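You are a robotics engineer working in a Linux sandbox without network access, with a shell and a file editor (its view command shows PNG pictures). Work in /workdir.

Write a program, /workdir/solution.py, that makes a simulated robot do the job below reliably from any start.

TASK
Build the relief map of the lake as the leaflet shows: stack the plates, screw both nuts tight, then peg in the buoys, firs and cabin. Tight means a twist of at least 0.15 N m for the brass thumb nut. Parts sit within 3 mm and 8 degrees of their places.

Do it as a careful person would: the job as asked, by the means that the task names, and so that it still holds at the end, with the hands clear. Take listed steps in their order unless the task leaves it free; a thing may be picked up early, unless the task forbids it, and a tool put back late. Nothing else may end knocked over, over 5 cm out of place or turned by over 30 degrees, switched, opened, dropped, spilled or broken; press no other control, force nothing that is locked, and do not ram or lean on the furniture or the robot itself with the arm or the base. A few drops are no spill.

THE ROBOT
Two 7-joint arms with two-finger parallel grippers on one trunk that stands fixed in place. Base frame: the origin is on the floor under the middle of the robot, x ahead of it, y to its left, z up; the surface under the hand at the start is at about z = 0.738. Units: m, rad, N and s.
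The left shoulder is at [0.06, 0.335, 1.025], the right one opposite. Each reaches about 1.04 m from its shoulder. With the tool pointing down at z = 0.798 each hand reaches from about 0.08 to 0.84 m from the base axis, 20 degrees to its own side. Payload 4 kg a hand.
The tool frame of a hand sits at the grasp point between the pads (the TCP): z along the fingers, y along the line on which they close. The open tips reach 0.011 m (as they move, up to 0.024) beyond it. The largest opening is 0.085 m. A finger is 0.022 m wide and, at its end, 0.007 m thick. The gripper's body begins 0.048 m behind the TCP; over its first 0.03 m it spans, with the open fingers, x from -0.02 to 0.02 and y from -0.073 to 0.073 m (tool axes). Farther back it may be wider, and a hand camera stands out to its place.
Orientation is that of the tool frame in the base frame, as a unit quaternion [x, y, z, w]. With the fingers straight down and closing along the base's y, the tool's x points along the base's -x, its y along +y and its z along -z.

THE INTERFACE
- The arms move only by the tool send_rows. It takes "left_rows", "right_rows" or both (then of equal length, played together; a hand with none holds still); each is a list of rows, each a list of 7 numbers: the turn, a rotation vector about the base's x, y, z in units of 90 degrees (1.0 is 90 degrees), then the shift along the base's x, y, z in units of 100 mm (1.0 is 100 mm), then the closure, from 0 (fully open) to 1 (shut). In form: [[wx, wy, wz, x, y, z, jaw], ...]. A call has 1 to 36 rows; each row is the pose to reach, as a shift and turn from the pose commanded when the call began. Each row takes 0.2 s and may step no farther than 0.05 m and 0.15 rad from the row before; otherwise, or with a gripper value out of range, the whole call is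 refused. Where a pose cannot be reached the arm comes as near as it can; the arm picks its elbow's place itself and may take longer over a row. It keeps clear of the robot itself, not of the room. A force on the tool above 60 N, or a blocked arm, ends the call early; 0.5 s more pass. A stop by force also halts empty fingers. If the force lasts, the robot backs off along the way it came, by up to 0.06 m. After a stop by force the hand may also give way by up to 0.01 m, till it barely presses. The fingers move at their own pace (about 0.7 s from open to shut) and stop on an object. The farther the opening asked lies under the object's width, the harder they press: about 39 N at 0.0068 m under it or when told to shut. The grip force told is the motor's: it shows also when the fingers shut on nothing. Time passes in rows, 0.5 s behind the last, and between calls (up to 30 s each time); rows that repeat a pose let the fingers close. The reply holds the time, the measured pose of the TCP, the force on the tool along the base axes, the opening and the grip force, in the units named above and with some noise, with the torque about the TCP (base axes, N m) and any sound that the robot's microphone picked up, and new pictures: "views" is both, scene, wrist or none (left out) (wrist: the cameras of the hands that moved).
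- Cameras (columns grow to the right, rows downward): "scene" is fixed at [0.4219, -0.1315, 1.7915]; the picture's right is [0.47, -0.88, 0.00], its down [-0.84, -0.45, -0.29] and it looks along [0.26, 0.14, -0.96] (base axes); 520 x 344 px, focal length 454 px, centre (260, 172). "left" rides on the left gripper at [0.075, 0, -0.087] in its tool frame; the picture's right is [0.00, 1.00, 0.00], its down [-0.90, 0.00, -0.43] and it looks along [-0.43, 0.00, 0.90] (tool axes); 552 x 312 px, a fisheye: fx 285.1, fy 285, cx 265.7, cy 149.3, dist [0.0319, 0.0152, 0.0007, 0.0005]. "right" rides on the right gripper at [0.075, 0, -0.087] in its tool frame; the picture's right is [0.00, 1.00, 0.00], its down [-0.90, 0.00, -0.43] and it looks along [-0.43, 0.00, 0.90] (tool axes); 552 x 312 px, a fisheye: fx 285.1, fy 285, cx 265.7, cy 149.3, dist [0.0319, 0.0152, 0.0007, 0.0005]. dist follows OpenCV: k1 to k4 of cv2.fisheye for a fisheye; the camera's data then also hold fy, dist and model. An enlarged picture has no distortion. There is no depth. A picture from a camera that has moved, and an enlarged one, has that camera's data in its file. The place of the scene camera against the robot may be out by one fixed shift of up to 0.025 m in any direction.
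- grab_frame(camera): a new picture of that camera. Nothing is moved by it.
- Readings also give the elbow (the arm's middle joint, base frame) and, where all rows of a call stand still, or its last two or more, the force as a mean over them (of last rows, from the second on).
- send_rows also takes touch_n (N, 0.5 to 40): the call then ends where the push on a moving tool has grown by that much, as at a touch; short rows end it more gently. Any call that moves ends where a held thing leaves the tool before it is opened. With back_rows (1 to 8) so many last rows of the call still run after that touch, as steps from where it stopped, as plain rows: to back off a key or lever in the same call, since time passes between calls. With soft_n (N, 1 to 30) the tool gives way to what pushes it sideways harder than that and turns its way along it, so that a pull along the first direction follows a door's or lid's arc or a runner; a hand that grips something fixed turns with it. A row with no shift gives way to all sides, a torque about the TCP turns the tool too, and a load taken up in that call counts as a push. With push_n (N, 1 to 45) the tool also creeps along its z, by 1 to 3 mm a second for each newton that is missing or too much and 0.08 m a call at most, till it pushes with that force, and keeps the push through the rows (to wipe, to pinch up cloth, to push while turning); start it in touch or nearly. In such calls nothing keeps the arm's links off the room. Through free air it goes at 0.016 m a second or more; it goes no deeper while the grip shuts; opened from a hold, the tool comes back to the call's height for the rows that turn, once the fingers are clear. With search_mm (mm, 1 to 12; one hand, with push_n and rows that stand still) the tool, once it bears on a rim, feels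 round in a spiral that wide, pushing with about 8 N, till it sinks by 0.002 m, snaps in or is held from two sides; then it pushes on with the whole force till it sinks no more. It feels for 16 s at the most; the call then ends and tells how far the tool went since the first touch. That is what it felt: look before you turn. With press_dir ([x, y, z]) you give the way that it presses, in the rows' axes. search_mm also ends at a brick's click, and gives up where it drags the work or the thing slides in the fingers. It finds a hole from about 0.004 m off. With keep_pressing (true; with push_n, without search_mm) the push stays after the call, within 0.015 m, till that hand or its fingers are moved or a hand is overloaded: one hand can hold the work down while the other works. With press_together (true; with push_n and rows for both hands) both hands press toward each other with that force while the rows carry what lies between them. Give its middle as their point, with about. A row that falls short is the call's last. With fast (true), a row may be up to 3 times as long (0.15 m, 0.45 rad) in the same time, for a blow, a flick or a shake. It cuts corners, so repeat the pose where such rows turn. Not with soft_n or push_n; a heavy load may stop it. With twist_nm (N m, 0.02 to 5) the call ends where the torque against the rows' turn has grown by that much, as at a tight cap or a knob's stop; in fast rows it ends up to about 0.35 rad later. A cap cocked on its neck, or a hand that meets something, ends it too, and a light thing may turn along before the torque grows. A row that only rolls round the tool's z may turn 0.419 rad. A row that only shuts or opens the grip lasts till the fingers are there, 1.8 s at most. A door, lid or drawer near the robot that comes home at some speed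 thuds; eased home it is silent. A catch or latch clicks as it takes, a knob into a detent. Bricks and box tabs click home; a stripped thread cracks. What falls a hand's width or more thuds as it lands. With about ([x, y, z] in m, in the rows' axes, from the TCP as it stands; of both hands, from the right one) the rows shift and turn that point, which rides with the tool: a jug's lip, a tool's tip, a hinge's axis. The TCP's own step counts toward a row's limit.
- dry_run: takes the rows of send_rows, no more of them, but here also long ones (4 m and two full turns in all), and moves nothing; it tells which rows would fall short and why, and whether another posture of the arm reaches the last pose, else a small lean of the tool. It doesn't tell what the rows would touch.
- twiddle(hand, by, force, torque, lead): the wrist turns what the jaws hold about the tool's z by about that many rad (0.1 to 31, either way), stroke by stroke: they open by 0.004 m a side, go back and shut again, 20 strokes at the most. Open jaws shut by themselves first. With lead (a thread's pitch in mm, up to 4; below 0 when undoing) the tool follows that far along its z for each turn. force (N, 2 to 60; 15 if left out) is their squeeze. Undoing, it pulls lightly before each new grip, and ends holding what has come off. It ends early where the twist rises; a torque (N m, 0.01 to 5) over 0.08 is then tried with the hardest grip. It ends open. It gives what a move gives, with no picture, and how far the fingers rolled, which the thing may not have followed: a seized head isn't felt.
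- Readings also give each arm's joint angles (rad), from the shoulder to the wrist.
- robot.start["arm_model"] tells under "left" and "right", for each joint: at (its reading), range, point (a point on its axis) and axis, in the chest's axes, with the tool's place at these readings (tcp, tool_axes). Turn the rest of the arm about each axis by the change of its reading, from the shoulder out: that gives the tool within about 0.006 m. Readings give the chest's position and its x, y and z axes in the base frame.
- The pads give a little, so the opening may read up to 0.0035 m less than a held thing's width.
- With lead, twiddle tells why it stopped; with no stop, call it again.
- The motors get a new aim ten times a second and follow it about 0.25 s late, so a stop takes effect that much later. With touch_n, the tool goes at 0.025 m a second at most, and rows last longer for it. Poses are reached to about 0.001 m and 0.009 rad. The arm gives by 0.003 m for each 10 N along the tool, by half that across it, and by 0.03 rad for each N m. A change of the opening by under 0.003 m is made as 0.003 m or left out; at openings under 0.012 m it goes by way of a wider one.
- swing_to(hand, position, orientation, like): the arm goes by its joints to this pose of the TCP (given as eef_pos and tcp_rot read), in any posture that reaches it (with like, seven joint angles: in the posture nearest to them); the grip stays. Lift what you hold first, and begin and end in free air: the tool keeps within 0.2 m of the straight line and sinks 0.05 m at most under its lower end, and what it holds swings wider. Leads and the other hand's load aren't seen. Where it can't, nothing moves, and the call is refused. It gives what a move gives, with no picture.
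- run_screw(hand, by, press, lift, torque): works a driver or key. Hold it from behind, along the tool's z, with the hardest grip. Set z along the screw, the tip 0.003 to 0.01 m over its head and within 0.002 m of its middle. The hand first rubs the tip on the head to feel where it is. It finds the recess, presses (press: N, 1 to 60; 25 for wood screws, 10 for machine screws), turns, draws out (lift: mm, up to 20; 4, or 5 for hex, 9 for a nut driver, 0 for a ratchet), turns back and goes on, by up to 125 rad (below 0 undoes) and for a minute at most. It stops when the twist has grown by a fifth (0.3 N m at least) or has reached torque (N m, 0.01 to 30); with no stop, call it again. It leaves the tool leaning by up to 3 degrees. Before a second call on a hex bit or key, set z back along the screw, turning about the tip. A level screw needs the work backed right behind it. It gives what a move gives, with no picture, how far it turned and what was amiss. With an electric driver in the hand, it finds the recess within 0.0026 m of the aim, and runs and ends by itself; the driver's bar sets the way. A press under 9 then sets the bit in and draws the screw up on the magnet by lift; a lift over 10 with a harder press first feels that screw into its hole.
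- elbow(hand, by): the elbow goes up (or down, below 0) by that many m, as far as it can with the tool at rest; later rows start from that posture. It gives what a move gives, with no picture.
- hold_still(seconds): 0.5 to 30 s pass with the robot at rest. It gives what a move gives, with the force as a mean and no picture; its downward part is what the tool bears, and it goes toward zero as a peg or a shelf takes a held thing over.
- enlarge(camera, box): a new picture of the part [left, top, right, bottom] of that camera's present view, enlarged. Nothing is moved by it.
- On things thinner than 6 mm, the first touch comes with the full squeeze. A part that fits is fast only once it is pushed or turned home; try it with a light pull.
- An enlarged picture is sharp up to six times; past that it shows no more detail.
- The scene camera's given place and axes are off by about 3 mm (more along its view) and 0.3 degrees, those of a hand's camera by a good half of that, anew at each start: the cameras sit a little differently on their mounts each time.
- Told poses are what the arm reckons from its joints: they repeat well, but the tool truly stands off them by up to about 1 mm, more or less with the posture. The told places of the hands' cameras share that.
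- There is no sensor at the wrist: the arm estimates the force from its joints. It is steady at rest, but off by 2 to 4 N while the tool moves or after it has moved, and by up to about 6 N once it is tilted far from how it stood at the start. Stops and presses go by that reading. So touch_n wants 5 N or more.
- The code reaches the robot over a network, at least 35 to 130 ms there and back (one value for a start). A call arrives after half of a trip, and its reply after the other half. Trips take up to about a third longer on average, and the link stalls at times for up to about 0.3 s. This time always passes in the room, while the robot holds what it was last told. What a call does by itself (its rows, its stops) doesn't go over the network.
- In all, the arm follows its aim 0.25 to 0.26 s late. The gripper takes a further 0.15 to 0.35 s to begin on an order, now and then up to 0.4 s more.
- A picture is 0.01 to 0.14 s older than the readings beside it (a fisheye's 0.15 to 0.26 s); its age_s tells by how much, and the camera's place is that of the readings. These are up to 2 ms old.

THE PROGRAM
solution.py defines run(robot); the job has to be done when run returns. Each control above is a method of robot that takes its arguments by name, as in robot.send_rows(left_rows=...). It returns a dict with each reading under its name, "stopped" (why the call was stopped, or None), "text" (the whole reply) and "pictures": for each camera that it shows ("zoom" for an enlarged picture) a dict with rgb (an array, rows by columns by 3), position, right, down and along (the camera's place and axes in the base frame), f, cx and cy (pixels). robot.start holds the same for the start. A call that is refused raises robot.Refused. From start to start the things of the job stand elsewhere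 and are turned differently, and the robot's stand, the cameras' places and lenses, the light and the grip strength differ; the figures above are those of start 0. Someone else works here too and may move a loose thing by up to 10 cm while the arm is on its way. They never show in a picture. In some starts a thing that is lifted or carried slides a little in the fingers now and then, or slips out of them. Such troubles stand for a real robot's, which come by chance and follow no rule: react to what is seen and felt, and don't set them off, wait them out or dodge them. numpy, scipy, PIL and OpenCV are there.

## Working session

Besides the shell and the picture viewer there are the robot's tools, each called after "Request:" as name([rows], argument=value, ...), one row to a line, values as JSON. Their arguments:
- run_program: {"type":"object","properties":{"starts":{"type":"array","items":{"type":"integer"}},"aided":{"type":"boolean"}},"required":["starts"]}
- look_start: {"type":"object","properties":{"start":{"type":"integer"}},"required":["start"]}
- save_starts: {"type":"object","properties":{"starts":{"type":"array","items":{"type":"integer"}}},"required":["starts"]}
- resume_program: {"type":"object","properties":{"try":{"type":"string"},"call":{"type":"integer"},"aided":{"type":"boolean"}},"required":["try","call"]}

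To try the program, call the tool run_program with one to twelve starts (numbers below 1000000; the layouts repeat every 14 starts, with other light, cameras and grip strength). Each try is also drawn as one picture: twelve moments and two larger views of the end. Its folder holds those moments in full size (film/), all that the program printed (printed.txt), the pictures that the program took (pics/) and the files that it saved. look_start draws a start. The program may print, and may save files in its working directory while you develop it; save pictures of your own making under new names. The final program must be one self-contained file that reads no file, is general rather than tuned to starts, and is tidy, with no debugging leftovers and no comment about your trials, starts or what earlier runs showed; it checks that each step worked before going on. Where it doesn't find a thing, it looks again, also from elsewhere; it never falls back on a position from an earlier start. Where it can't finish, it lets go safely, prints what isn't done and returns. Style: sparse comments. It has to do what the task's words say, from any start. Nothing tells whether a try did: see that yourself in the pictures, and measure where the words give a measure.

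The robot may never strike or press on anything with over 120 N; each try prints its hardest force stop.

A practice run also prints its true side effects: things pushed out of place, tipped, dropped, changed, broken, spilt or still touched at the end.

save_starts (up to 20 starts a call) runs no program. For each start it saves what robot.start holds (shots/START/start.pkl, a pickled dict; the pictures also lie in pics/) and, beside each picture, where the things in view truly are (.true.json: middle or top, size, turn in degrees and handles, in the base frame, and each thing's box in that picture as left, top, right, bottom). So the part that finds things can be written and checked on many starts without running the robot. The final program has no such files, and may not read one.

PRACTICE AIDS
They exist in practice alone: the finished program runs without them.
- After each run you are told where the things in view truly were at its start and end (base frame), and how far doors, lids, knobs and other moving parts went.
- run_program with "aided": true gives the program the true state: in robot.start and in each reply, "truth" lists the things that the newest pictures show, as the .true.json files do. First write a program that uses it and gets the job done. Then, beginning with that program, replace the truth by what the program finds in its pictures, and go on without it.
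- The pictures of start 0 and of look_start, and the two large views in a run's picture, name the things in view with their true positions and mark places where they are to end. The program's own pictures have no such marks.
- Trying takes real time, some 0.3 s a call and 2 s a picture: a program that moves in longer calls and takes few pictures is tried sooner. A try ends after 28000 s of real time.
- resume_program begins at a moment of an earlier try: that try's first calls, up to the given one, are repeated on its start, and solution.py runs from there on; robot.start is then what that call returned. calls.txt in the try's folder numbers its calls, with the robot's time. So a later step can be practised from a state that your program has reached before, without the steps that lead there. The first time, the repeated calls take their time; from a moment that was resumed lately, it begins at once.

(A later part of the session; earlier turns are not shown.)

```bash
cd /workdir && cat src/d_world.py
```

```text
class Grid:
    """Square cells over the table; rows run along the base's y and columns along its x."""

    corner = np.array([0.0, -0.9])

    def __init__(self, cell):
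        self.cell = cell
        self.shape = (round(1.8 / cell), round(1.3 / cell))

    def points(self, z):
        rows, columns = np.indices(self.shape, np.float32) * self.cell
        return np.dstack([columns + self.corner[0], rows + self.corner[1], np.full(self.shape, z)])

    def cells(self, points):
        return np.int32(np.clip((points[..., :2] - self.corner) / self.cell + 0.5, 0, np.array(self.shape[::-1]) - 1))

    def read(self, image, points):
        cells = self.cells(points)
        return image[cells[..., 1], cells[..., 0]]

    def cover(self, image, solid):
        """Raises the cells under a convex solid to its top."""
        cells = self.cells(solid)
        low, high = cells.min(0), cells.max(0) + 1
        patch = image[low[1]:high[1], low[0]:high[0]]
        inside = cv2.fillConvexPoly(np.zeros(patch.shape, np.uint8), cv2.convexHull(cells - low), 1) > 0
        patch[inside] = np.maximum(patch[inside], solid[:, 2].max())

    def mosaic(self, views, images, z):
        """The mean of the images, laid on the level z."""
        points = self.points(z)
        total, count = np.zeros((2, *self.shape), np.float32)
        for view, image in zip(views, images):
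            pixels, seen = np.float32(view.project(points)), np.float32(1 - view.hidden)
            total += cv2.remap(cv2.blur(image * seen, (3, 3)), pixels, None, cv2.INTER_LINEAR)
            count += cv2.remap(seen, pixels, None, cv2.INTER_LINEAR)
        return total / np.maximum(count, 1)


def disc(radius):
    return cv2.getStructuringElement(cv2.MORPH_ELLIPSE, (2 * round(radius) + 1,) * 2)


def board_evidence(name, view):
    if name == "rack":
        light = np.log(cv2.GaussianBlur(view.rgb[..., 0], (0, 0), 1) + 6)
        dots = cv2.morphologyEx(light, cv2.MORPH_BLACKHAT, np.ones((17, 17))) > 0.5
        return np.float32(dots & (cv2.blur(view.mask(("wood",)), (21, 21)) > 0.5))
    return view.mask({"base": ("walnut", "patch"), "leaflet": ("white", "grey")}.get(name, (name,)))


def board_template(name):
    """Where the evidence for a board should and should not be, in mm about the middle of the picture."""
    half = 240 if name == "leaflet" else 140
    image = np.zeros((2 * half + 1, 2 * half + 1), np.float32)
    if name == "rack":
        areas = [(circle(12) * 3.5 + hole, 1) for hole in RACK_HOLES + [RACK_SLOT]]
    elif name == "leaflet":
        areas = [(rectangle(230, 20), -1), (rectangle(210, 10) + [0, 10], 1)]
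    else:
        areas = [(rectangle(112, 82), -2), (rectangle(100, 70), 1)] + ([(SHORES[name], -1)] if name in PLATES else [])
    for polygon, value in areas:
        cv2.fillPoly(image, [np.int32(polygon + half)], value)
    return cv2.GaussianBlur(image, (0, 0), 1.5) / np.sum(image > 0)


class Thing:
    def __init__(self, kind, T):
        self.kind, self.pose = kind, T
        self.score = 0.0

    @property
    def centre(self):
        return apply(self.pose, SHAPES[self.kind].centre)

    @property
    def upright(self):
        return tilt_of(self.pose) < 25 * DEG

    @property
    def bulk(self):
        return [apply(self.pose, points) for points in BULK[self.kind]]

    def painted(self, colour):
        return [apply(self.pose, points) for points, colours in SHAPES[self.kind].solids if colours == colour]


def bulk_of(things):
    return [solid for thing in things for solid in thing.bulk]


def colour_of(kind):
    return SHAPES[kind].solids[0][1]


def resting(kind, R, xy, level):
    """The pose of a thing turned by R that rests on the level with its middle over xy."""
    lowest = (np.vstack(BULK[kind]) @ R[2]).min()
    return pose(np.r_[xy[:2] - (R @ SHAPES[kind].centre)[:2], level - lowest], R)


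def overlap(part, views, masks):
    """Intersection over union between a part's expected picture and the pixels of its colour near it."""
    common = either = 0.0
    for view, mask in zip(views, masks):
        pixel, scale = view.project(part.centre), view.scale(part.centre)
        if view.shows(pixel):
            low, high = np.int32(np.clip(pixel + np.c_[[-0.026, 0.026]] * scale, 0, view.size))
            window = np.s_[low[1]:high[1], low[0]:high[0]]
            drawn, walls = (view.draw(part.painted(colour), low, high - low) & (1 - view.hidden[window])
                            for colour in (colour_of(part.kind), DARK))
            if walls.any():
                dark = np.uint8(view.mask(DARK + ("red",))[window])
                either += np.count_nonzero(walls > dark) / scale ** 2 / 2
                drawn &= 1 - (dark > mask[window]) * cv2.dilate(walls, disc(0.002 * scale))
            seen = mask[window] & cv2.dilate(drawn, np.ones((int(0.008 * scale) | 1,) * 2, np.uint8))
            common += np.count_nonzero(drawn & seen) / scale ** 2
            either += np.count_nonzero(drawn | seen) / scale ** 2
    return common / max(either, 1e-9)


class World:
    """Where things are believed to be."""

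    grid = Grid(1 * MM)

    def __init__(self, table):
        self.table = table
        self.boards = {}
        self.stack = ["base"]
        self.loose = []
        self.fitted = {}
        self.tabletop = None

    @property
    def parts(self):
        return self.loose + list(self.fitted.values())

    @property
    def top(self):
        return self.boards[self.stack[-1]]

    @property
    def next_seat(self):
        return self.boards["base"].pose @ pose(sum(THICKNESS[name] for name in self.stack) * UP)

    def search_board(self, name, views, level):
        """Finds a board anywhere in the views; gives its pose and how well it fits."""
        grid = Grid(2 * MM if name == "rack" else 4 * MM)
        evidence = grid.mosaic(views, [board_evidence(name, view) for view in views], level + THICKNESS.get(name, 0))
        template, shrink = board_template(name), MM / grid.cell
        half = len(template) // 2
        side = 2 * round(half * shrink) + 1
        guesses = []
        for degrees in range(-130, -50, 2) if name == "leaflet" else range(0, 360 if name in PLATES else 180, 3):
            warp = cv2.getRotationMatrix2D((half, half), -degrees, shrink)
            warp[:, 2] += side // 2 - half
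            scores = cv2.filter2D(evidence, -1, cv2.warpAffine(template, warp, (side, side)))
            _, score, _, cell = cv2.minMaxLoc(scores)
            guesses.append((score, cell, degrees))
        _, cell, degrees = max(guesses)
        place = np.r_[grid.corner + np.array(cell) * grid.cell, level]
        near = [view for view in views if view.shows(view.project(place), -120)]
        lift, tilt = (0.02, 10 * DEG) if name in PLATES else (0.001, 0.1 * DEG)
        spread = [0.02, 0.02, lift, tilt, tilt, 10 * DEG]
        fits = [fit(SHAPES[name], pose(place, rot(z=(degrees + flip) * DEG)), near,
                    4 * MM if name == "rack" else 12 * MM, spread) for flip in ((0,) if name == "leaflet" else (0, 180))]
        return max(fits, key=lambda result: result[1])

    def find_board(self, name, views):
        """Looks for a board where it was, then anywhere; tells whether it was found."""
        fits, level = [], self.table
        if name in self.boards:
            lift, tilt = (3 * MM, DEG) if name not in self.stack else (0.3 * MM, 0.1 * DEG)
            fits.append(self.fit_board(self.boards[name], views, 5 * MM, [3 * MM, 3 * MM, lift, tilt, tilt, DEG]))
        if name in self.stack:
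            level += 2 * MM + sum(THICKNESS[lower] for lower in self.stack[:-1])
        for raised in (0, 0.02, 0.045) if name in PLATES and name not in self.stack else (0,):
            if all(quality < 0.7 for _, quality in fits):
                fits.append(self.search_board(name, views, level + raised))
        T, quality = max(fits, key=lambda result: result[1])
        found = quality > (0.15 if name in ("leaflet", "rack") else 0.4)
        if found:
            self.set_board(name, T)
        return found

    def set_board(self, name, T):
        """Notes a new pose; what is stacked with the board or pegged into it goes along."""
        board = self.boards.setdefault(name, Thing(name, T))
        change = (levelled(T) if name in self.stack or name == "rack" else T) @ inverse(board.pose)
        stack = [self.boards[other] for other in self.stack if other in self.boards] + list(self.fitted.values())
        for thing in stack if name in self.stack else [board]:
            thing.pose = change @ thing.pose

    def add_to_stack(self, plate):
        plate.pose = levelled(plate.pose)
        plate.pose[2, 3] = self.next_seat[2, 3]
        self.stack.append(plate.kind)

    def fit_board(self, board, views, reach, spread, load=()):
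        """Fits the edges of a board that nothing above it hides."""
        higher = self.stack[self.stack.index(board.kind) + 1:] if board.kind in self.stack else []
        shape, covers = SHAPES[board.kind], bulk_of(self.parts + [self.boards[name] for name in higher])
        if board.kind == "base" and higher:
            shape, covers = SHAPES["posts"], bulk_of(self.parts)
        views = [view.behind(covers + [apply(view.tool, solid) for solid in load]) for view in views]
        return fit(shape, board.pose, views, reach, spread)

    def refine_board(self, board, views, load=()):
        stacked = board.kind in self.stack
        top = self.top if stacked else board
        tilt = 0.1 * DEG if stacked or board.kind == "rack" else 3 * DEG
        T, quality = self.fit_board(top, views, (4 if top.kind == "rack" else 6) * MM, [3 * MM] * 3 + [tilt, tilt, 2 * DEG], load)
        if quality < 0.42:
            raise Trouble(f"the {top.kind} board is not where it was")
        self.set_board(top.kind, T)
        if board is not top:
            board.pose, _ = self.fit_board(board, views, 2 * MM, [MM, MM, 0.02 * MM, 1e-4, 1e-4, 0.3 * DEG], load)

    def refine_part(self, part, views):
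        found = [other for other in self.detect(colour_of(part.kind), views)
                 if other.kind == part.kind and np.linalg.norm(other.centre - part.centre) < 0.02]
        if not found:
            raise Trouble(f"the {part.kind} part is not where it was")
        T = min(found, key=lambda other: np.linalg.norm(other.centre - part.centre)).pose
        tilt = 0.05 * DEG if tilt_of(T) < 25 * DEG else 3 * DEG
        part.pose, _ = fit(SHAPES[part.kind], T, views, 2.5 * MM, [3 * MM] * 3 + [tilt, tilt, 3 * DEG])

    def refine_seated(self, part, views):
        def in_front(view):
            reach = np.linalg.norm(part.centre - view.eye)
            return bulk_of(other for other in self.parts if np.linalg.norm(other.centre - view.eye) < reach)

        tilt = (0.5 if part.kind == "nut" else 3) * DEG
        T, quality = fit(SHAPES[part.kind], part.pose, [view.behind(in_front(view)) for view in views], 3 * MM,
                         [2 * MM] * 3 + [tilt, tilt, 5 * DEG])
        part.pose = T
        return quality > 0.4

    def rings(self, kind):
        """The rings, printed round the holes, that share a buoy's colour."""
        return [apply(self.boards[plate].pose, at_height(circle(12) * 5.3 + hole, 8) * MM)
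                for part, plate, hole in PLACES if part == kind and kind in BUOYS and plate in self.boards]

    def fix(self, place, part):
        self.loose.remove(part)
        self.fitted[place] = part

    def levels(self, point, radius=0.0):
        """The heights on which something could stand at the point and round it."""
        points = point + at_height(np.r_[[[0, 0]], circle(8) * radius], 0)
        heights = np.full(len(points), self.table)
        for name, board in self.boards.items():
            if name == "leaflet":
                continue
            local = apply(inverse(board.pose), points)[:, :2] / MM
            on = np.all(abs(local) < HALF_SIZE[name], 1)
            top = np.full(len(points), apply(board.pose, np.r_[local[0] * MM, THICKNESS[name]])[2])
            holes = [place for _, plate, place in PLACES if plate == name]
            for hole in RACK_HOLES + [RACK_SLOT] if name == "rack" else holes + POSTS:
                top[0] -= PIN * (np.linalg.norm(local[0] - hole) < 2 + radius / MM)
            if name in PLATES:
                on &= [cv2.pointPolygonTest(np.float32(SHORES[name]), tuple(xy), False) < 0 for xy in local]
            heights = np.where(on, np.maximum(heights, top), heights)
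        return heights

    def explain(self, kinds, pixel, view, views, masks):
        """The part that best explains a spot of colour in one view."""
        top = self.levels(view.on_plane(pixel, self.table + 0.035), 0.02).max()
        heights = [self.levels(view.on_plane(pixel, z + 0.015), 0.008) for z in (self.table, top)]
        choices = []
        for kind in kinds:
            for level, (about_x, about_y) in itertools.product(np.unique(np.round(heights, 3)), RESTS[kind]):
                turns = range(0, 360, 15) if about_x or about_y else range(0, 180, 15) if kind == "cabin" else [0]
                parts = []
                for degrees in turns:
                    R = rot(z=degrees * DEG) @ rot(about_x * DEG, about_y * DEG)
                    part = Thing(kind, resting(kind, R, view.on_plane(pixel, level + 0.012), level))
                    corner = np.int32(pixel - 0.04 * view.scale(part.centre))
                    drawn = cv2.moments(view.draw(part.painted(colour_of(kind)), corner, 2 * np.int32(pixel - corner)))
                    middle = corner + np.array([drawn["m10"], drawn["m01"]]) / max(drawn["m00"], 1)
                    part.pose[:3, 3] += view.on_plane(pixel, part.centre[2]) - view.on_plane(middle, part.centre[2])
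                    if abs(self.levels(part.centre, 0.004) - level).min() > 0.002:
                        break
                    parts.append(part)
                parts.sort(key=lambda part: -overlap(part, [view], [masks[views.index(view)]]))
                choices += parts[:2]
        choices.sort(key=lambda part: -overlap(part, views, masks) - 0.1 * part.upright)
        for part in choices[:4]:
            part.pose, _ = fit(SHAPES[part.kind], part.pose, views, 2.5 * MM,
                               [0.002, 0.002, 0.0005, 0.1 * DEG, 0.1 * DEG, 8 * DEG])
            part.score = overlap(part, views, masks) - 0.05 * (not part.upright)
        return max(choices[:4], key=lambda part: part.score, default=None)

    def detect(self, colour, views):
        """All loose parts of a colour that the views show."""
        kinds = [kind for kind in COUNTS if colour_of(kind) == colour]
        known = [solid for part in self.fitted.values() for solid in part.painted(colour)]
        if "leaflet" in self.boards:
            known.append(apply(self.boards["leaflet"].pose, SHAPES["leaflet"].points))
        scales = [view.scale(view.on_plane(view.size / 2, self.table)) for view in views]
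        masks = [np.uint8(view.mask(colour)) & (1 - view.hidden) & (1 - cv2.dilate(view.draw(known), disc(0.003 * scale)))
                 for view, scale in zip(views, scales)]
        unexplained = [mask.copy() for mask in masks]
        parts = []
        for _ in range(24):
            spots = []
            for index, (view, scale) in enumerate(zip(views, scales)):
                solid = cv2.morphologyEx(unexplained[index], cv2.MORPH_OPEN, disc(0.002 * scale))
                count, labels, stats, middles = cv2.connectedComponentsWithStats(solid)
                for label in range(1, count):
                    area = stats[label, cv2.CC_STAT_AREA] / (scale * MM) ** 2
                    if 40 < area < 1500 and self.grid.read(self.tabletop, view.on_plane(middles[label], self.table + 0.02)):
                        whole = view.shows(middles[label] + circle(8) * 0.012 * scale).all()
                        spots.append((area + 1500 * whole, index, middles[label], labels == label))
            if not spots:
                break
            _, index, pixel, spot = max(spots, key=lambda item: item[0])
            place = views[index].on_plane(pixel, self.table + 0.02)
            near = [i for i, view in enumerate(views) if i == index or view.shows(view.project(place), 15)]
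            part = self.explain(kinds, pixel, views[index], [views[i] for i in near], [masks[i] for i in near])
            if part and part.score > 0.45 and all(np.linalg.norm(part.centre - other.centre) > 0.01 for other in parts):
                parts.append(part)
                for view, scale, mask in zip(views, scales, unexplained):
                    mask &= 1 - cv2.dilate(view.draw(part.bulk), disc(0.002 * scale))
            else:
                unexplained[index][spot] = 0
        return sorted(parts, key=lambda part: -part.score)

    def map_table(self, views):
        wood = Grid(4 * MM).mosaic(views, [view.mask(("wood",)) for view in views], self.table)
        bare = np.uint8((cv2.resize(wood, self.grid.shape[::-1]) > 0.5) | (self.heights() > self.table + MM))
        _, areas = cv2.connectedComponents(cv2.morphologyEx(bare, cv2.MORPH_CLOSE, np.ones((55, 55), np.uint8)))
        self.tabletop = np.uint8(areas == np.bincount(areas[areas > 0], minlength=2).argmax())

    def missing(self, kind):
        return COUNTS[kind] - sum(part.kind == kind for part in self.parts)

    def update(self, views):
        """Finds everything anew; gives the names of what was not found."""
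        self.loose = []
        lost = [name for name in PLATES if name not in self.stack and not self.find_board(name, views)]
        plates = [self.boards[name] for name in PLATES if name not in self.stack + lost]
        if plates and "base" not in self.boards:
            self.table = np.median([plate.pose[2, 3] for plate in plates])
        covering = [plate for plate in plates if "base" in self.boards and apart(plate.pose, self.next_seat)[0] < 0.09]
        for plate in covering:
            if close_to(plate.pose, self.next_seat, 4 * MM, 2.5 * DEG):
                self.add_to_stack(plate)
        lost += [name for name in self.stack[-1:] * (not covering) + ["rack", "leaflet"] if not self.find_board(name, views)]
        self.map_table(views)
        for place, part in list(self.fitted.items()):
            near = [view for view in views if view.shows(view.project(part.centre))]
            if place in PLACES and near and overlap(part, near, [np.uint8(view.mask(colour_of(part.kind))) for view in near]) < 0.3:
                del self.fitted[place]
        for colour in dict.fromkeys(colour_of(kind) for kind in COUNTS if self.missing(kind)):
            for part in self.detect(colour, views):
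                if self.missing(part.kind):
                    self.loose.append(part)
        return lost + [kind for kind in COUNTS if self.missing(kind)]

    def heights(self, without=()):
        """The height of whatever is uppermost, cell by cell."""
        image = np.full(self.grid.shape, self.table, np.float32)
        for solid in bulk_of(thing for thing in self.parts + list(self.boards.values()) if thing not in without):
            self.grid.cover(image, solid)
        return image
```

```bash
cd /workdir && cat src/f_plan.py
```

```text
SLACK = 8 * MM
RELEASE = 5 * MM


@dataclass
class Grip:
    """A thing's pose in the tool frame, and its width between the fingers."""
    hold: np.ndarray
    width: float
    cost: float = 0.0
    thing: Thing = None

    @property
    def bulk(self):
        return [apply(self.hold, solid) for solid in BULK[self.thing.kind]]


@dataclass(eq=False)
class Target:
    """Poses, in a board's frame, any of which will do; entry is the height there at which the thing meets its seat."""
    board: Thing
    poses: np.ndarray
    costs: np.ndarray = 0.0
    entry: float = None
    turning: bool = False

    def in_world(self):
        return self.board.pose @ self.poses if self.board else self.poses

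    def holds(self, part, margin=2.2 * MM):
        seat = self.in_world()[0]
        askew = abs(wrap(2 * (yaw_of(part.pose) - yaw_of(seat)))) / 2 if part.kind == "cabin" else 0
        return apart(part.pose, seat)[0] < margin and max(tilt_of(part.pose), askew) < 7 * DEG


@dataclass
class Plan:
    cost: float
    arm: Arm
    grip: Grip
    source: np.ndarray
    target: Target
    choice: int

    @property
    def goal(self):
        return self.target.in_world()[self.choice]


def twins(kind, T):
    """The poses in which a thing looks the same as at T."""
    step = 360 if kind in PLATES else 180 if kind == "cabin" else 15
    if step == 15 and tilt_of(T) > 3 * DEG:
        T = T @ pose(R=rot(z=np.arctan2(T[2, 1], T[2, 0])))
    return np.array([T @ pose(R=rot(z=degrees * DEG)) for degrees in range(0, 360, step)])


def part_grips(kind):
    low, high, widths = GRIP_BANDS[kind]
    for (spin, width), angle in itertools.product(widths.items(), range(-180, 180, 5)):
        R = tool_axes(0, angle * DEG).T @ rot(z=spin * DEG)
        tip = tip_depth(width * MM) / MM
        for x, inset in itertools.product((-8, -4, 0, 4, 8), range(-3, 7)):
            foot = np.array([x, 0, tip - inset]) - R[:, 2] * (low + high) / 2
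            band = foot + np.outer(np.linspace(low, high, 60), R[:, 2])
            contact = (high - low) * np.mean((abs(band[:, 0]) < 10.5) & (band[:, 2] < tip))
            if contact > 3.8:
                yield Grip(pose(foot * MM, R), width * MM, (6 / contact) ** 2 + (x / 16) ** 2)


def plate_grips(name):
    """One finger in the lake and the other on the outer edge."""
    for quarter in range(4):
        side = rot(z=quarter * 90 * DEG)
        shore = SHORES[name] @ side[:2, :2]
        half = HALF_SIZE[name][1 - quarter % 2]
        near = shore[np.roll(shore, -1, 0)[:, 0] > shore[:, 0]]
        near = near[np.argsort(near[:, 0])]
        for along in np.arange(near[0, 0] + 13, near[-1, 0] - 11, 2):
            rims = half + np.interp([along - 11, along + 11], *near.T)
            width, slope = rims.max(), np.ptp(rims) / 22
            if width > 72 or slope > 0.13:
                continue
            tip = tip_depth(width * MM) / MM
            pad = box(np.linspace(-11, 11, 23), [0], tip - np.arange(20))
            for heading, lean, lift in itertools.product((0, 180), range(-20, 25, 5), (1, 2)):
                R = tool_axes(heading * DEG, lean * DEG)
                points = pad @ R.T
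                height = lift - points[:, 2].min()
                sunk = points[points[:, 2] + height < 8, 0]
                tool = pose(np.array([along - (sunk.min() + sunk.max()) / 2, width / 2 - half, height]) * MM, R)
                cost = 12 * slope + (along / 45) ** 2 + 4 * (quarter % 2) + (lean / 12) ** 4 + 0.5 * (lift - 1)
                yield Grip(inverse(pose(R=side) @ tool), width * MM, cost)


@cache
def grips_of(kind):
    grips = list(plate_grips(kind) if kind in PLATES else part_grips(kind))
    return grips, np.array([inverse(grip.hold) for grip in grips])


def undersides(boxes, spacing):
    """Points on those faces of the hand's boxes that can look down."""
    points = []
    for sides in boxes:
        x, y, z = (np.linspace(*ends, int(np.ptp(ends) / spacing) + 2) for ends in sides)
        points += [box(x, y, z[-1:]), box(sides[0], y, z[:-1])]
    return np.vstack(points) * MM


@cache
def hand_points(millimetres):
    fingers = finger_boxes(millimetres * MM)
    return undersides(fingers[:4], 3.6), np.r_[undersides(fingers[4:] + BODY_BOXES[:4], 13), undersides(BODY_BOXES[4:], 30)]


def crowding(maps, tools, openings):
    """A cost for how near each tool pose comes to other things; infinite where it touches."""
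    hands = [hand_points(round(opening / MM)) for opening in openings]
    fingers, body = apply_each(tools, np.vstack([hand[0] for hand in hands])), apply_each(tools, hands[-1][1])
    hits = [(World.grid.read(image, points) > points[..., 2]).any(1)
            for image, points in zip(maps, (fingers, fingers, fingers, body))]
    return np.where(hits[0] | hits[3], np.inf, 0.8 * hits[1] + 0.3 * hits[2])


def cheapest(maps, tools, costs, openings):
    """The least of the costs once crowding is added, and its index."""
    best = (np.inf, None)
    order = np.argsort(costs)[:np.isfinite(costs).sum()]
    for begin in range(0, len(order), 12):
        batch = order[begin:begin + 12]
        if costs[batch[0]] >= best[0]:
            break
        totals = costs[batch] + crowding(maps, tools[batch], openings)
        if totals.min() < best[0]:
            best = (totals.min(), batch[np.argmin(totals)])
    return best


def effort(arm, tools_on_thing, poses):
    """The cost of reaching a thing, for each grip and each of its poses."""
    if len(poses) > 48:
        return np.hstack([effort(arm, tools_on_thing, half) for half in np.array_split(poses, 2)])
    upward = np.einsum("pi,gij->gpj", poses[:, 2, :3], tools_on_thing[:, :3, :3])
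    lean = np.arctan2(upward[..., 0], -upward[..., 2]) / DEG
    grip, place = np.nonzero((abs(upward[..., 1]) < 0.25) & (lean > -51) & (lean < 62))
    costs = np.full(lean.shape, np.inf)
    if len(grip):
        costs[grip, place] = arm.strain(poses[place] @ tools_on_thing[grip]) + ((lean[grip, place] - 5) / 64) ** 2
    return costs


class Access:
    """What it costs an arm to hold a thing at a target, grip by grip; crowding is added on demand."""

    def __init__(self, arm, kind, target, maps, gaps):
        self.poses, self.maps, self.gaps = target.in_world(), maps, np.array(gaps)
        self.grips, self.tools = grips_of(kind)
        self.costs = np.float32(effort(arm, self.tools, self.poses) + target.costs)
        if target.turning:
            self.costs = maximum_filter1d(self.costs, 7, axis=1, mode="wrap")
        self.bounds, self.choices = self.costs.min(1, initial=np.inf), {}

    def settle(self, index):
        if index not in self.choices:
            self.bounds[index], self.choices[index] = cheapest(
                self.maps, self.poses @ self.tools[index], self.costs[index], self.grips[index].width + self.gaps)
        return self.bounds[index]


class Planner:
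    """Chooses grips and ways for one thing among all the others."""

    def __init__(self, world, arms, thing=None, ignored=()):
        self.world, self.arms, self.thing = world, arms, thing
        self.heights = world.heights(without=[thing, *ignored])
        self.here = thing and Target(None, twins(thing.kind, thing.pose))
        self.accesses = {}

    @staticmethod
    def padded(heights):
        return [cv2.dilate(heights, kernel) + above * MM for kernel, above in
                ((np.ones((3, 3), np.uint8), 0.5), (disc(3), 0.9), (disc(5), 0.9), (disc(9), 5))]

    @cached_property
    def round_goal(self):
        return self.padded(self.heights)

    @cached_property
    def round_source(self):
        """Next to the thing, the height at which it was seen counts for more than that of its support."""
        heights = self.heights.copy()
        foot = np.vstack(self.thing.bulk)[:, 2].min()
        heights[abs(heights - foot) < 2.5 * MM] = foot
        if self.thing.kind in PLATES:
            for solid in self.thing.bulk:
                self.world.grid.cover(heights, solid)
        return self.padded(heights)

    def access(self, arm, target):
        kind = self.thing.kind
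        if (arm, target) not in self.accesses:
            if target is self.here:
                maps, gaps = self.round_source, [SLACK] if kind in PLATES else [0, SLACK]
            else:
                maps, gaps = self.round_goal, [0, RELEASE if target.board else SLACK]
            self.accesses[arm, target] = Access(arm, kind, target, maps, gaps)
        return self.accesses[arm, target]

    def transfer(self, targets, start=None, limit=np.inf):
        """The best way to bring the thing to one of the targets in one go, or None."""
        grips, tools = grips_of(self.thing.kind)
        best = None
        for target, arm in itertools.product(targets, self.arms):
            taking, placing = self.access(arm, start or self.here), self.access(arm, target)
            bounds = taking.bounds + placing.bounds + [grip.cost for grip in grips]
            for index in np.argsort(bounds):
                if bounds[index] >= limit:
                    break
                first, second = (placing, taking) if start else (taking, placing)
                cost = grips[index].cost + first.settle(index)
                if cost + second.bounds[index] < limit and cost + second.settle(index) < limit:
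                    limit = cost + second.bounds[index]
                    best = Plan(limit, arm, grips[index], taking.poses[taking.choices[index]] @ tools[index],
                                target, placing.choices[index])
        return best

    def blockers(self, plan, parts):
        """The parts that the hand would come too near."""
        tools = np.array([plan.source, plan.goal @ inverse(plan.grip.hold)])
        hand = apply_each(tools, np.vstack(hand_points(round((plan.grip.width + SLACK) / MM)))).reshape(-1, 3)
        return [part for part in parts if cdist(np.vstack(part.bulk), hand).min() < 8 * MM]

    def placing(self, arm, target):
        """Which of the target's poses suits the thing as it is held, or None."""
        tool, goals, width = inverse(arm.load.hold), target.in_world(), arm.load.width
        costs = effort(arm, tool[None], goals)[0] + target.costs
        return cheapest(self.round_goal, goals @ tool, costs, [width, width + RELEASE])[1]

    def free_poses(self, turns):
        """Poses in which the thing, turned in one of these ways, would lie on the bare table with room round it."""
        world, kind = self.world, self.thing.kind
        room = cv2.distanceTransform(world.tabletop & (self.heights < world.table + MM), cv2.DIST_L2, 3) * MM
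        points = box(np.linspace(-0.1, 0.1, 15), np.linspace(-0.07, 0.07, 11), [0]) if kind in PLATES else SHAPES[kind].points
        poses = np.array([shifted(T, (x, y, 0)) for T in [resting(kind, R, np.zeros(2), world.table) for R in turns]
                          for x in np.arange(0.33, 0.8, 0.03) for y in np.arange(-0.39, 0.4, 0.03)])
        return poses[world.grid.read(room, apply_each(poses, points)).min(1) > (0.015 if kind in PLATES else 0.03)]

    def refuge(self, arm):
        """A tool pose near by that sets the load down on the table, however it is held."""
        load = arm.load
        turns = [rot(z=degrees * DEG) @ (arm.aim @ load.hold)[:3, :3] for degrees in range(0, 360, 15)]
        tools = self.free_poses(turns) @ inverse(load.hold)
        for _ in range(8 if len(tools) else 0):
            costs = arm.strain(tools) + 3 * np.linalg.norm(tools[:, :2, 3] - (0.5, 0), axis=1)
            _, best = cheapest(self.round_goal, tools, costs, [load.width + RELEASE])
            if best is not None:
                return tools[best]
            tools[:, 2, 3] += 3 * MM
        raise Trouble("there is no room to set the load down")

    def stroke(self, arm, tool, axis, back=True):
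        """Poses of a clockwise turn about an upright axis, through the tool pose, as long as arm and room allow."""
        ends = []
        for way in (1 if back else 0, -1):
            angles = way * np.arange(0, 85, 5) * DEG
            poses = np.array([turned(tool, rot(z=angle), axis) for angle in angles[1:]])
            poses[:, 2, 3] += 2 * MM
            free = np.isfinite(arm.strain(poses) + crowding(self.round_goal, poses, [NUT + SLACK]))
            ends.append(angles[np.cumprod(free).sum()])
        return [turned(tool, rot(z=ends[0] - share * np.ptp(ends)), axis) for share in [0, *eased(np.ptp(ends) / 0.12)]]

    def crown_grip(self, arm, heading, foot):
        """The most upright tool pose with the fingertips on the upper rim of a nut."""
        leans = np.arange(-40, 41, 2) * DEG
        tools = np.array([pose(foot + 0.0115 * UP, tool_axes(heading, lean)) for lean in leans])
        tools = tools @ pose((2.5 * MM - tip_depth(NUT)) * UP)
        _, best = cheapest(self.round_goal, tools, arm.strain(tools) + 12 * abs(leans), [NUT + SLACK])
        if best is None:
            raise Trouble("there is no way to try the nut")
        return tools[best]

    def haul(self):
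        """An arm, a pose of its shut fingers in a plate's lake, and a free way to draw the plate within reach."""
        plate, world = self.thing, self.world
        ways = at_height(np.vstack([circle(24) * length for length in np.arange(0.03, 0.17, 0.015)]), 0)
        points = apply(plate.pose, box(np.linspace(-0.1, 0.1, 41), np.linspace(-0.07, 0.07, 29), [0]))
        swept = np.array([world.grid.read(self.heights, points + np.linspace(0.2, 1.1, 8)[:, None, None] * way) for way in ways])
        pushing = (swept > world.table + 2 * MM).mean((1, 2)) * 100 + (swept > world.table + 0.011).any((1, 2)) * 5
        ends = np.array([shifted(plate.pose, 0.85 * way) for way in ways])
        tips = pose(-tip_depth(0) * UP)
        options = [(pose(apply(plate.pose, np.r_[LAKE, 2 + 11 * np.sin(lean)] * MM), tool_axes(heading, lean)) @ tips, lean)
                   for heading in np.arange(-90, 91, 15) * DEG for lean in np.arange(0, 45, 5) * DEG]
        tools, leans = map(np.array, zip(*options))
        choices = []
        for arm in self.arms:
            costs = effort(arm, grips_of(plate.kind)[1], ends) + [[grip.cost] for grip in grips_of(plate.kind)[0]]
            costs = costs.min(0) + pushing + 8 * np.linalg.norm(ways, axis=1)
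            cost, best = cheapest(self.round_source, tools, arm.strain(tools) + 2 * leans, [0])
            if cost + costs.min() < np.inf:
                choices.append((cost + costs.min(), arm, tools[best], ways[np.argmin(costs)]))
        if not choices:
            raise Trouble(f"the {plate.kind} plate is out of reach")
        _, arm, tool, way = min(choices, key=lambda choice: choice[0])
        toward = way / np.linalg.norm(way)
        play = np.max((SHORES[plate.kind] - LAKE) @ (toward @ plate.pose[:3, :2])) * MM - 8 * MM
        return arm, tool, way + play * toward

    def detour(self, targets, stations, limit):
        """The first leg of the best way by one of the stations, or None."""
        best, found = None, 0
        for station in stations:
            first = self.transfer([station], limit=limit - 0.3)
            second = first and self.transfer(targets, station, limit - first.cost)
            if second:
                first.cost += second.cost
                best, limit = first, first.cost
            for arm in self.arms:
                del self.accesses[arm, station]
            found += best is not None
            if found > 40:
                break
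        return best

    def safe_height(self, arm, path):
        """The height of the tool at which hand and load clear everything along a path."""
        heights = cv2.dilate(np.maximum(self.heights, self.world.table + 0.047), np.ones((31, 31), np.uint8))
        points = [*hand_points(round(arm.opening / MM)), *hand_points(round((1 - arm.jaw) * FULL_OPENING / MM))]
        if arm.load:
            points += arm.load.bulk + [solid.mean(0) for solid in arm.load.bulk]
        path = np.array(path)
        points = apply_each(path, np.vstack(points))
        return min((self.world.grid.read(heights, points) - points[..., 2] + path[:, 2:3, 3]).max() + 0.015, 1.15)
```

```bash
cd /workdir && cat src/c_vision.py; cat build.py; cat exp/devlog.py 2>/dev/null | head -150; ls exp
```

```text
# Mean and spread of log(R/G), log(B/G) and log(G), with the table as the white balance.
TABLE_TONE = np.array([0.26, -0.48, 4.85])
COLOURS = [
    ("wood", (0.27, -0.49, 4.80), (0.05, 0.07, 0.40)),
    ("purple", (0.13, 0.26, 4.15), (0.06, 0.10, 0.40)),
    ("blue", (-0.20, 0.17, 4.55), (0.07, 0.08, 0.40)),
    ("teal", (-0.28, -0.13, 4.85), (0.07, 0.07, 0.35)),
    ("green", (-0.07, -0.55, 4.75), (0.055, 0.08, 0.30)),
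    ("green", (-0.055, -0.48, 4.10), (0.035, 0.06, 0.22)),
    ("fir", (-0.26, -0.47, 3.65), (0.11, 0.14, 0.38)),
    ("red", (1.08, -0.40, 3.70), (0.17, 0.22, 0.50)),
    ("white", (0.12, -0.22, 4.95), (0.05, 0.07, 0.28)),
    ("yellow", (0.27, -1.35, 4.70), (0.08, 0.19, 0.35)),
    ("brass", (0.26, -0.85, 5.05), (0.06, 0.09, 0.30)),
    ("knurl", (0.52, -1.15, 4.25), (0.10, 0.22, 0.35)),
    ("walnut", (0.34, -0.27, 4.10), (0.09, 0.08, 0.35)),
    ("brown", (0.45, -0.55, 3.55), (0.14, 0.16, 0.35)),
    ("patch", (0.03, 0.08, 3.95), (0.05, 0.07, 0.30)),
    ("grey", (0.11, -0.18, 3.65), (0.08, 0.13, 0.42)),
]
COLOUR_NAMES = [name for name, _, _ in COLOURS]


def tone_of(rgb):
    log = np.log(rgb + 6)
    return np.stack([log[..., 0] - log[..., 1], log[..., 2] - log[..., 1], log[..., 1]], -1)


def sharpened(image):
    """Gives each pixel on a blurred edge the value of the nearer side."""
    steepness = np.sqrt(sum(np.square(slope).sum(-1) for slope in np.gradient(image, axis=(0, 1))))
    uphill = np.array(np.gradient(cv2.GaussianBlur(steepness, (0, 0), 1)))
    rows, columns = np.indices(steepness.shape, np.float32) - 2.2 * uphill / (np.linalg.norm(uphill, axis=0) + 0.1)
    return cv2.remap(image, columns, rows, cv2.INTER_LINEAR, borderMode=cv2.BORDER_REPLICATE)


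def white_balance(view):
    """How the commonest wood-like tone in the view differs from the table's."""
    tones = tone_of(cv2.blur(view.rgb, (7, 7)))[view.hidden == 0][::17] - TABLE_TONE
    balance = np.zeros(3)
    for width in (3, 2, 1, 1, 1):
        weights = np.exp(-np.square((tones - balance) / np.array([0.08, 0.12, 0.3]) / width).sum(1))
        balance = np.average(tones, 0, weights + 1e-12)
    return balance


def camera_pose(picture):
    return pose(picture["position"], rot(*rotvec(np.c_[picture["right"], picture["down"], picture["along"]])))


class View:
    """A pinhole picture, the poses of tool and camera, and the solids that hide parts of it."""

    def __init__(self, picture, tool, mount, balance, hand):
        camera = tool @ mount
        self.tool = tool
        self.rgb = picture["rgb"].astype(np.float32)
        self.f = picture["f"]
        self.middle = np.array([picture["cx"], picture["cy"]]) - 0.5
        self.size = np.array(self.rgb.shape[1::-1])
        self.eye, self.axes = camera[:3, 3], camera[:3, :3]
        self.balance, self.hand = balance, hand

    def behind(self, solids):
        view = copy.copy(self)
        view.hidden = self.hidden | cv2.dilate(self.draw(solids), np.ones((7, 7), np.uint8))
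        view.labels = self.labels
        return view

    def project(self, points):
        local = (points - self.eye) @ self.axes
        return self.middle + self.f * local[..., :2] / np.maximum(local[..., 2:], 0.005)

    def on_plane(self, pixel, z):
        ray = self.axes @ np.r_[(pixel - self.middle) / self.f, 1]
        return self.eye + ray * (z - self.eye[2]) / ray[2]

    def scale(self, point):
        return self.f / max((point - self.eye) @ self.axes[:, 2], 0.05)

    def draw(self, solids, corner=(0, 0), size=None):
        width, height = self.size if size is None else size
        image = np.zeros((height, width), np.uint8)
        for solid in solids:
            pixels = np.clip(self.project(solid) - corner, -3e4, 3e4)
            cv2.fillConvexPoly(image, cv2.convexHull(np.int32(pixels * 8)), 1, shift=3)
        return image

    @cached_property
    def hidden(self):
        margin = 2 * int(self.f * 0.003) + 5
        return cv2.dilate(self.draw(self.hand), np.ones((margin, margin), np.uint8))

    def shows(self, pixels, border=4):
        inside = np.all((pixels > border) & (pixels < self.size - 1 - border), -1)
        column, row = np.moveaxis(np.clip(pixels + 0.5, 0, self.size - 1).astype(int), -1, 0)
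        return inside & (self.hidden[row, column] == 0)

    @cached_property
    def labels(self):
        tone = tone_of(sharpened(cv2.GaussianBlur(self.rgb, (0, 0), 0.9))) - self.balance.astype(np.float32)
        costs = [np.square((tone - np.float32(mean)) / np.float32(spread)).sum(-1) + 2 * np.log(spread).sum()
                 for _, mean, spread in COLOURS]
        labels = np.uint8(np.argmin(costs, 0))
        wood, green, yellow, brass, knurl = map(COLOUR_NAMES.index, ("wood", "green", "yellow", "brass", "knurl"))
        # Highlights on brass lose their colour, and those on yellow paint look like brass.
        count, glares = cv2.connectedComponents(np.uint8((tone[..., 2] > 5.1) & np.isin(labels, (wood, green))))
        rims = np.int32(cv2.dilate(np.float32(glares), np.ones((5, 5))))[glares == 0]
        votes = np.bincount(rims, np.isin(labels, (yellow, brass, knurl))[glares == 0] - 0.4, count)
        labels[(glares > 0) & (votes[glares] > 0)] = brass
        labels[(labels == brass) & (cv2.blur(np.float32(labels == yellow), (13, 13)) > 0.2)] = yellow
        return labels

    def mask(self, colours):
        return cv2.LUT(self.labels, np.resize(np.float32([name in colours for name in COLOUR_NAMES]), 256))

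    def find_edges(self, pixels, normals, colours, span):
        """Offsets along the outward normals at which a region of these colours ends; nan for none."""
        steps = np.arange(-round(span) - 6, round(span) + 6.1, 0.5)
        line = pixels[:, None] + steps[None, :, None] * normals[:, None]
        across = normals[:, None, ::-1] * [1, -1]
        grids = [np.float32(line + side * across) for side in (-1.2, 0, 1.2)]

        def sample(image):
            return sum(cv2.remap(image, grid, None, cv2.INTER_LINEAR, borderMode=cv2.BORDER_REPLICATE)
                       for grid in grids) / 3

        slope = gaussian_filter1d(sample(self.rgb), 1.6, axis=1, order=1)
        if colours[0] in PLATES:
            # Wood, cut edges and shadows differ only along this direction.
            wood = np.array([0.741, 0.571, 0.353])
            slope = slope - 0.9 * (slope @ wood)[..., None] * wood
        slope = np.linalg.norm(slope, axis=2)
        inside = outside = uniform_filter1d(sample(self.mask(colours)), 7, axis=1)
        if colours[0] in PEGS + ("brass",):
            # A round part loses its colour towards its rim.
            inside = np.maximum(inside, 0.8 * maximum_filter1d(inside, 2 * int(self.f * 0.014) + 1, axis=1,
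                                                               origin=int(self.f * 0.014)))
            dark = uniform_filter1d(sample(self.mask(DARK + ("knurl",))), 7, axis=1)
            inside, outside = np.maximum(inside, 0.6 * dark), outside * (1 - 0.6 * dark)
        ending = inside[:, 6:-18] - outside[:, 18:-6]
        nearness = 1 - 0.5 * (steps[12:-12] / steps[-13]) ** 2
        rows = np.arange(len(pixels))
        best = np.argmax(slope[:, 12:-12] * ending * nearness, 1)
        found = ending[rows, best] > 0.3
        best = best + 12
        for _ in range(3):
            best = best + np.argmax([slope[rows, best + k] for k in (-1, 0, 1)], 0) - 1
        before, peak, after = (slope[rows, best + k] for k in (-1, 0, 1))
        fraction = np.clip((after - before) / (4 * peak - 2 * before - 2 * after + 1e-6), -1, 1)
        return np.where(found & (peak > 0.8), steps[best] + 0.5 * fraction, np.nan)


def along_outline(view, corners, spacing):
    """Points on a closed polygon, spaced evenly in the picture, with their pixels and outward normals."""
    pixels = view.project(corners)
    sides = np.roll(pixels, -1, 0) - pixels
    lengths = np.linalg.norm(sides, axis=1) + 1e-9
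    sense = np.sign(np.sum(pixels[:, 0] * sides[:, 1] - pixels[:, 1] * sides[:, 0]))
    near = np.all(abs(pixels + sides / 2 - view.size / 2) < (view.size + abs(sides)) / 2, 1)
    ends = np.r_[0, np.cumsum(np.minimum(lengths, 1000) * near + 1e-9)]
    count = max(int(ends[-1] / spacing), 12)
    place = np.interp((np.arange(count) + 0.5) * ends[-1] / count, ends, np.arange(len(ends)))
    side, part = place.astype(int), (place % 1)[:, None]
    points = corners[side] * (1 - part) + np.roll(corners, -1, 0)[side] * part
    return points, view.project(points), sense * sides[side, ::-1] * [1, -1] / lengths[side, None]


def outlines(shape, T, view):
    """The visible edges of a shape at pose T, as (points, pixels, normals, colours)."""
    hulls = []
    for solid, _ in shape.solids:
        points = apply(T, solid)
        hulls.append(points[cv2.convexHull(np.float32(view.project(points)), returnPoints=False)[:, 0]])
    flat = [np.float32(view.project(hull)) for hull in hulls]
    spacing = np.clip(view.scale(T[:3, 3]) * shape.radius / 15, 2.5, 9)
    for index, (hull, (_, colours)) in enumerate(zip(hulls, shape.solids)):
        points, pixels, normals = along_outline(view, hull, spacing)
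        keep = view.shows(pixels) & (apply(inverse(T), points)[:, 2] > shape.mirrors_below)
        for other, (_, other_colours) in enumerate(shape.solids):
            if other < index or (other > index and other_colours == colours):
                keep &= [cv2.pointPolygonTest(flat[other], tuple(pixel), False) < 0 for pixel in pixels + normals]
        if keep.any():
            yield points[keep], pixels[keep], normals[keep], colours
    for corners, colours, sign in shape.lines:
        points, pixels, normals = along_outline(view, apply(T, corners), spacing)
        keep = view.shows(pixels)
        if keep.any():
            yield points[keep], pixels[keep], sign * normals[keep], colours


def fit(shape, guess, views, reach, spread, axes=np.eye(3)):
    """Moves a shape onto its edges in the views; gives the pose and the share of its edges that agree.

    The edges are sought within reach; spread is how far shift and turn, along the axes, may be off.
    """
    T = guess
    stiffness = np.kron(np.eye(2), axes.T) / np.asarray(spread)[:, None]
    for shrink in (1, 0.6, 0.3, 0.12, 0.05):
        matches, total = [], 0
        for view in views:
            scale = view.scale(apply(T, shape.centre))
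            span = max(reach * shrink * scale, 2.5)
            noise = max(span / 6, (0.08 if len(views) == 1 else 0.2) * MM * scale)
            for points, pixels, normals, colours in outlines(shape, T, view):
                offsets = view.find_edges(pixels, normals, colours, span)
                ok = ~np.isnan(offsets)
                total += len(ok)
                aims = np.sum(pixels * normals, 1) + offsets
                matches.append((view, apply(inverse(T), points[ok]), normals[ok], aims[ok], noise))
        if sum(len(match[1]) for match in matches) < 8:
            return guess, 0.0
        for _ in range(5):
            centre = apply(T, shape.centre)
            slopes, errors = [], []
            for view, local, normals, aims, noise in matches:
                points = apply(T, local)
                seen = (points - view.eye) @ view.axes
                pull = np.c_[normals, -np.sum(normals * seen[:, :2], 1) / seen[:, 2]] @ view.axes.T
                pull *= view.f / seen[:, 2:] / noise
                slopes.append(np.c_[pull, np.cross(points - centre, pull)])
                errors.append((aims - np.sum(view.project(points) * normals, 1)) / noise)
            slopes, errors = np.vstack(slopes), np.concatenate(errors)
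            # Neighbouring edge points err together, so many of them count as few.
            weighted = slopes.T / (1 + errors ** 2 / 2) ** 2 / np.sqrt(len(errors))
            drift = np.r_[centre - apply(guess, shape.centre), rotvec(T[:3, :3] @ guess[:3, :3].T)]
            spring = stiffness.T @ stiffness
            step = np.linalg.solve(weighted @ slopes + spring, weighted @ errors - spring @ drift)
            T = shifted(turned(T, rot(*step[3:]), centre), step[:3])
    return T, np.sum(abs(errors) < 3) / total


"""python3 build.py final | dev [extra.py] | resume RUN/START STATE [extra.py defining go(job)]"""
import sys,os,pickle,base64
parts=[open(f'src/{n}').read() for n in sorted(os.listdir('src')) if n.endswith('.py')]
if sys.argv[1]!='final': parts.append(open('exp/dev.py').read())
if sys.argv[1]=='dev': parts+=[open(p).read() for p in sys.argv[2:]]
if sys.argv[1]=='resume':
    r,s=sys.argv[2].split('/'); c,blob=pickle.load(open('runs/%03d_start%s/log.pkl'%(int(r),s),'rb'))['states'][int(sys.argv[3])]
    print('try %03d_start%s'%(int(r),s),'call',c)
    parts.append(open(sys.argv[4]).read() if len(sys.argv)>4 else 'def go(job): job.run()')
    parts.append(f'''@logged
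def run(robot):
    st=robot.hold_still(seconds=.5); st['pictures']={{h:robot.grab_frame(camera=h)['pictures'][h] for h in ('left','right')}}
    robot.start.update(st); LOG['calls']={c}+3
    job=Job(robot); restore(job,__import__('base64').b64decode({base64.b64encode(blob)!r})); go(job)''')
open('solution.py','w').write('\n\n\n'.join(p.strip('\n') for p in parts)+'\n')
compile(open('solution.py').read(),'solution.py','exec')
cal.py
col.py
crop.py
dbg.py
dev.py
dry.py
e1.py
e2.py
e3.py
ed.py
geo.py
geo2.py
hand.py
ins.py
lab.py
leaf.py
lib0.py
mont.py
p1.py
p2.py
p3.py
prof.py
r1.py
r2.py
r3.py
r4.py
see.py
seel.py
sv.py
tw.py
twl.py
tz.py
vw.py
```

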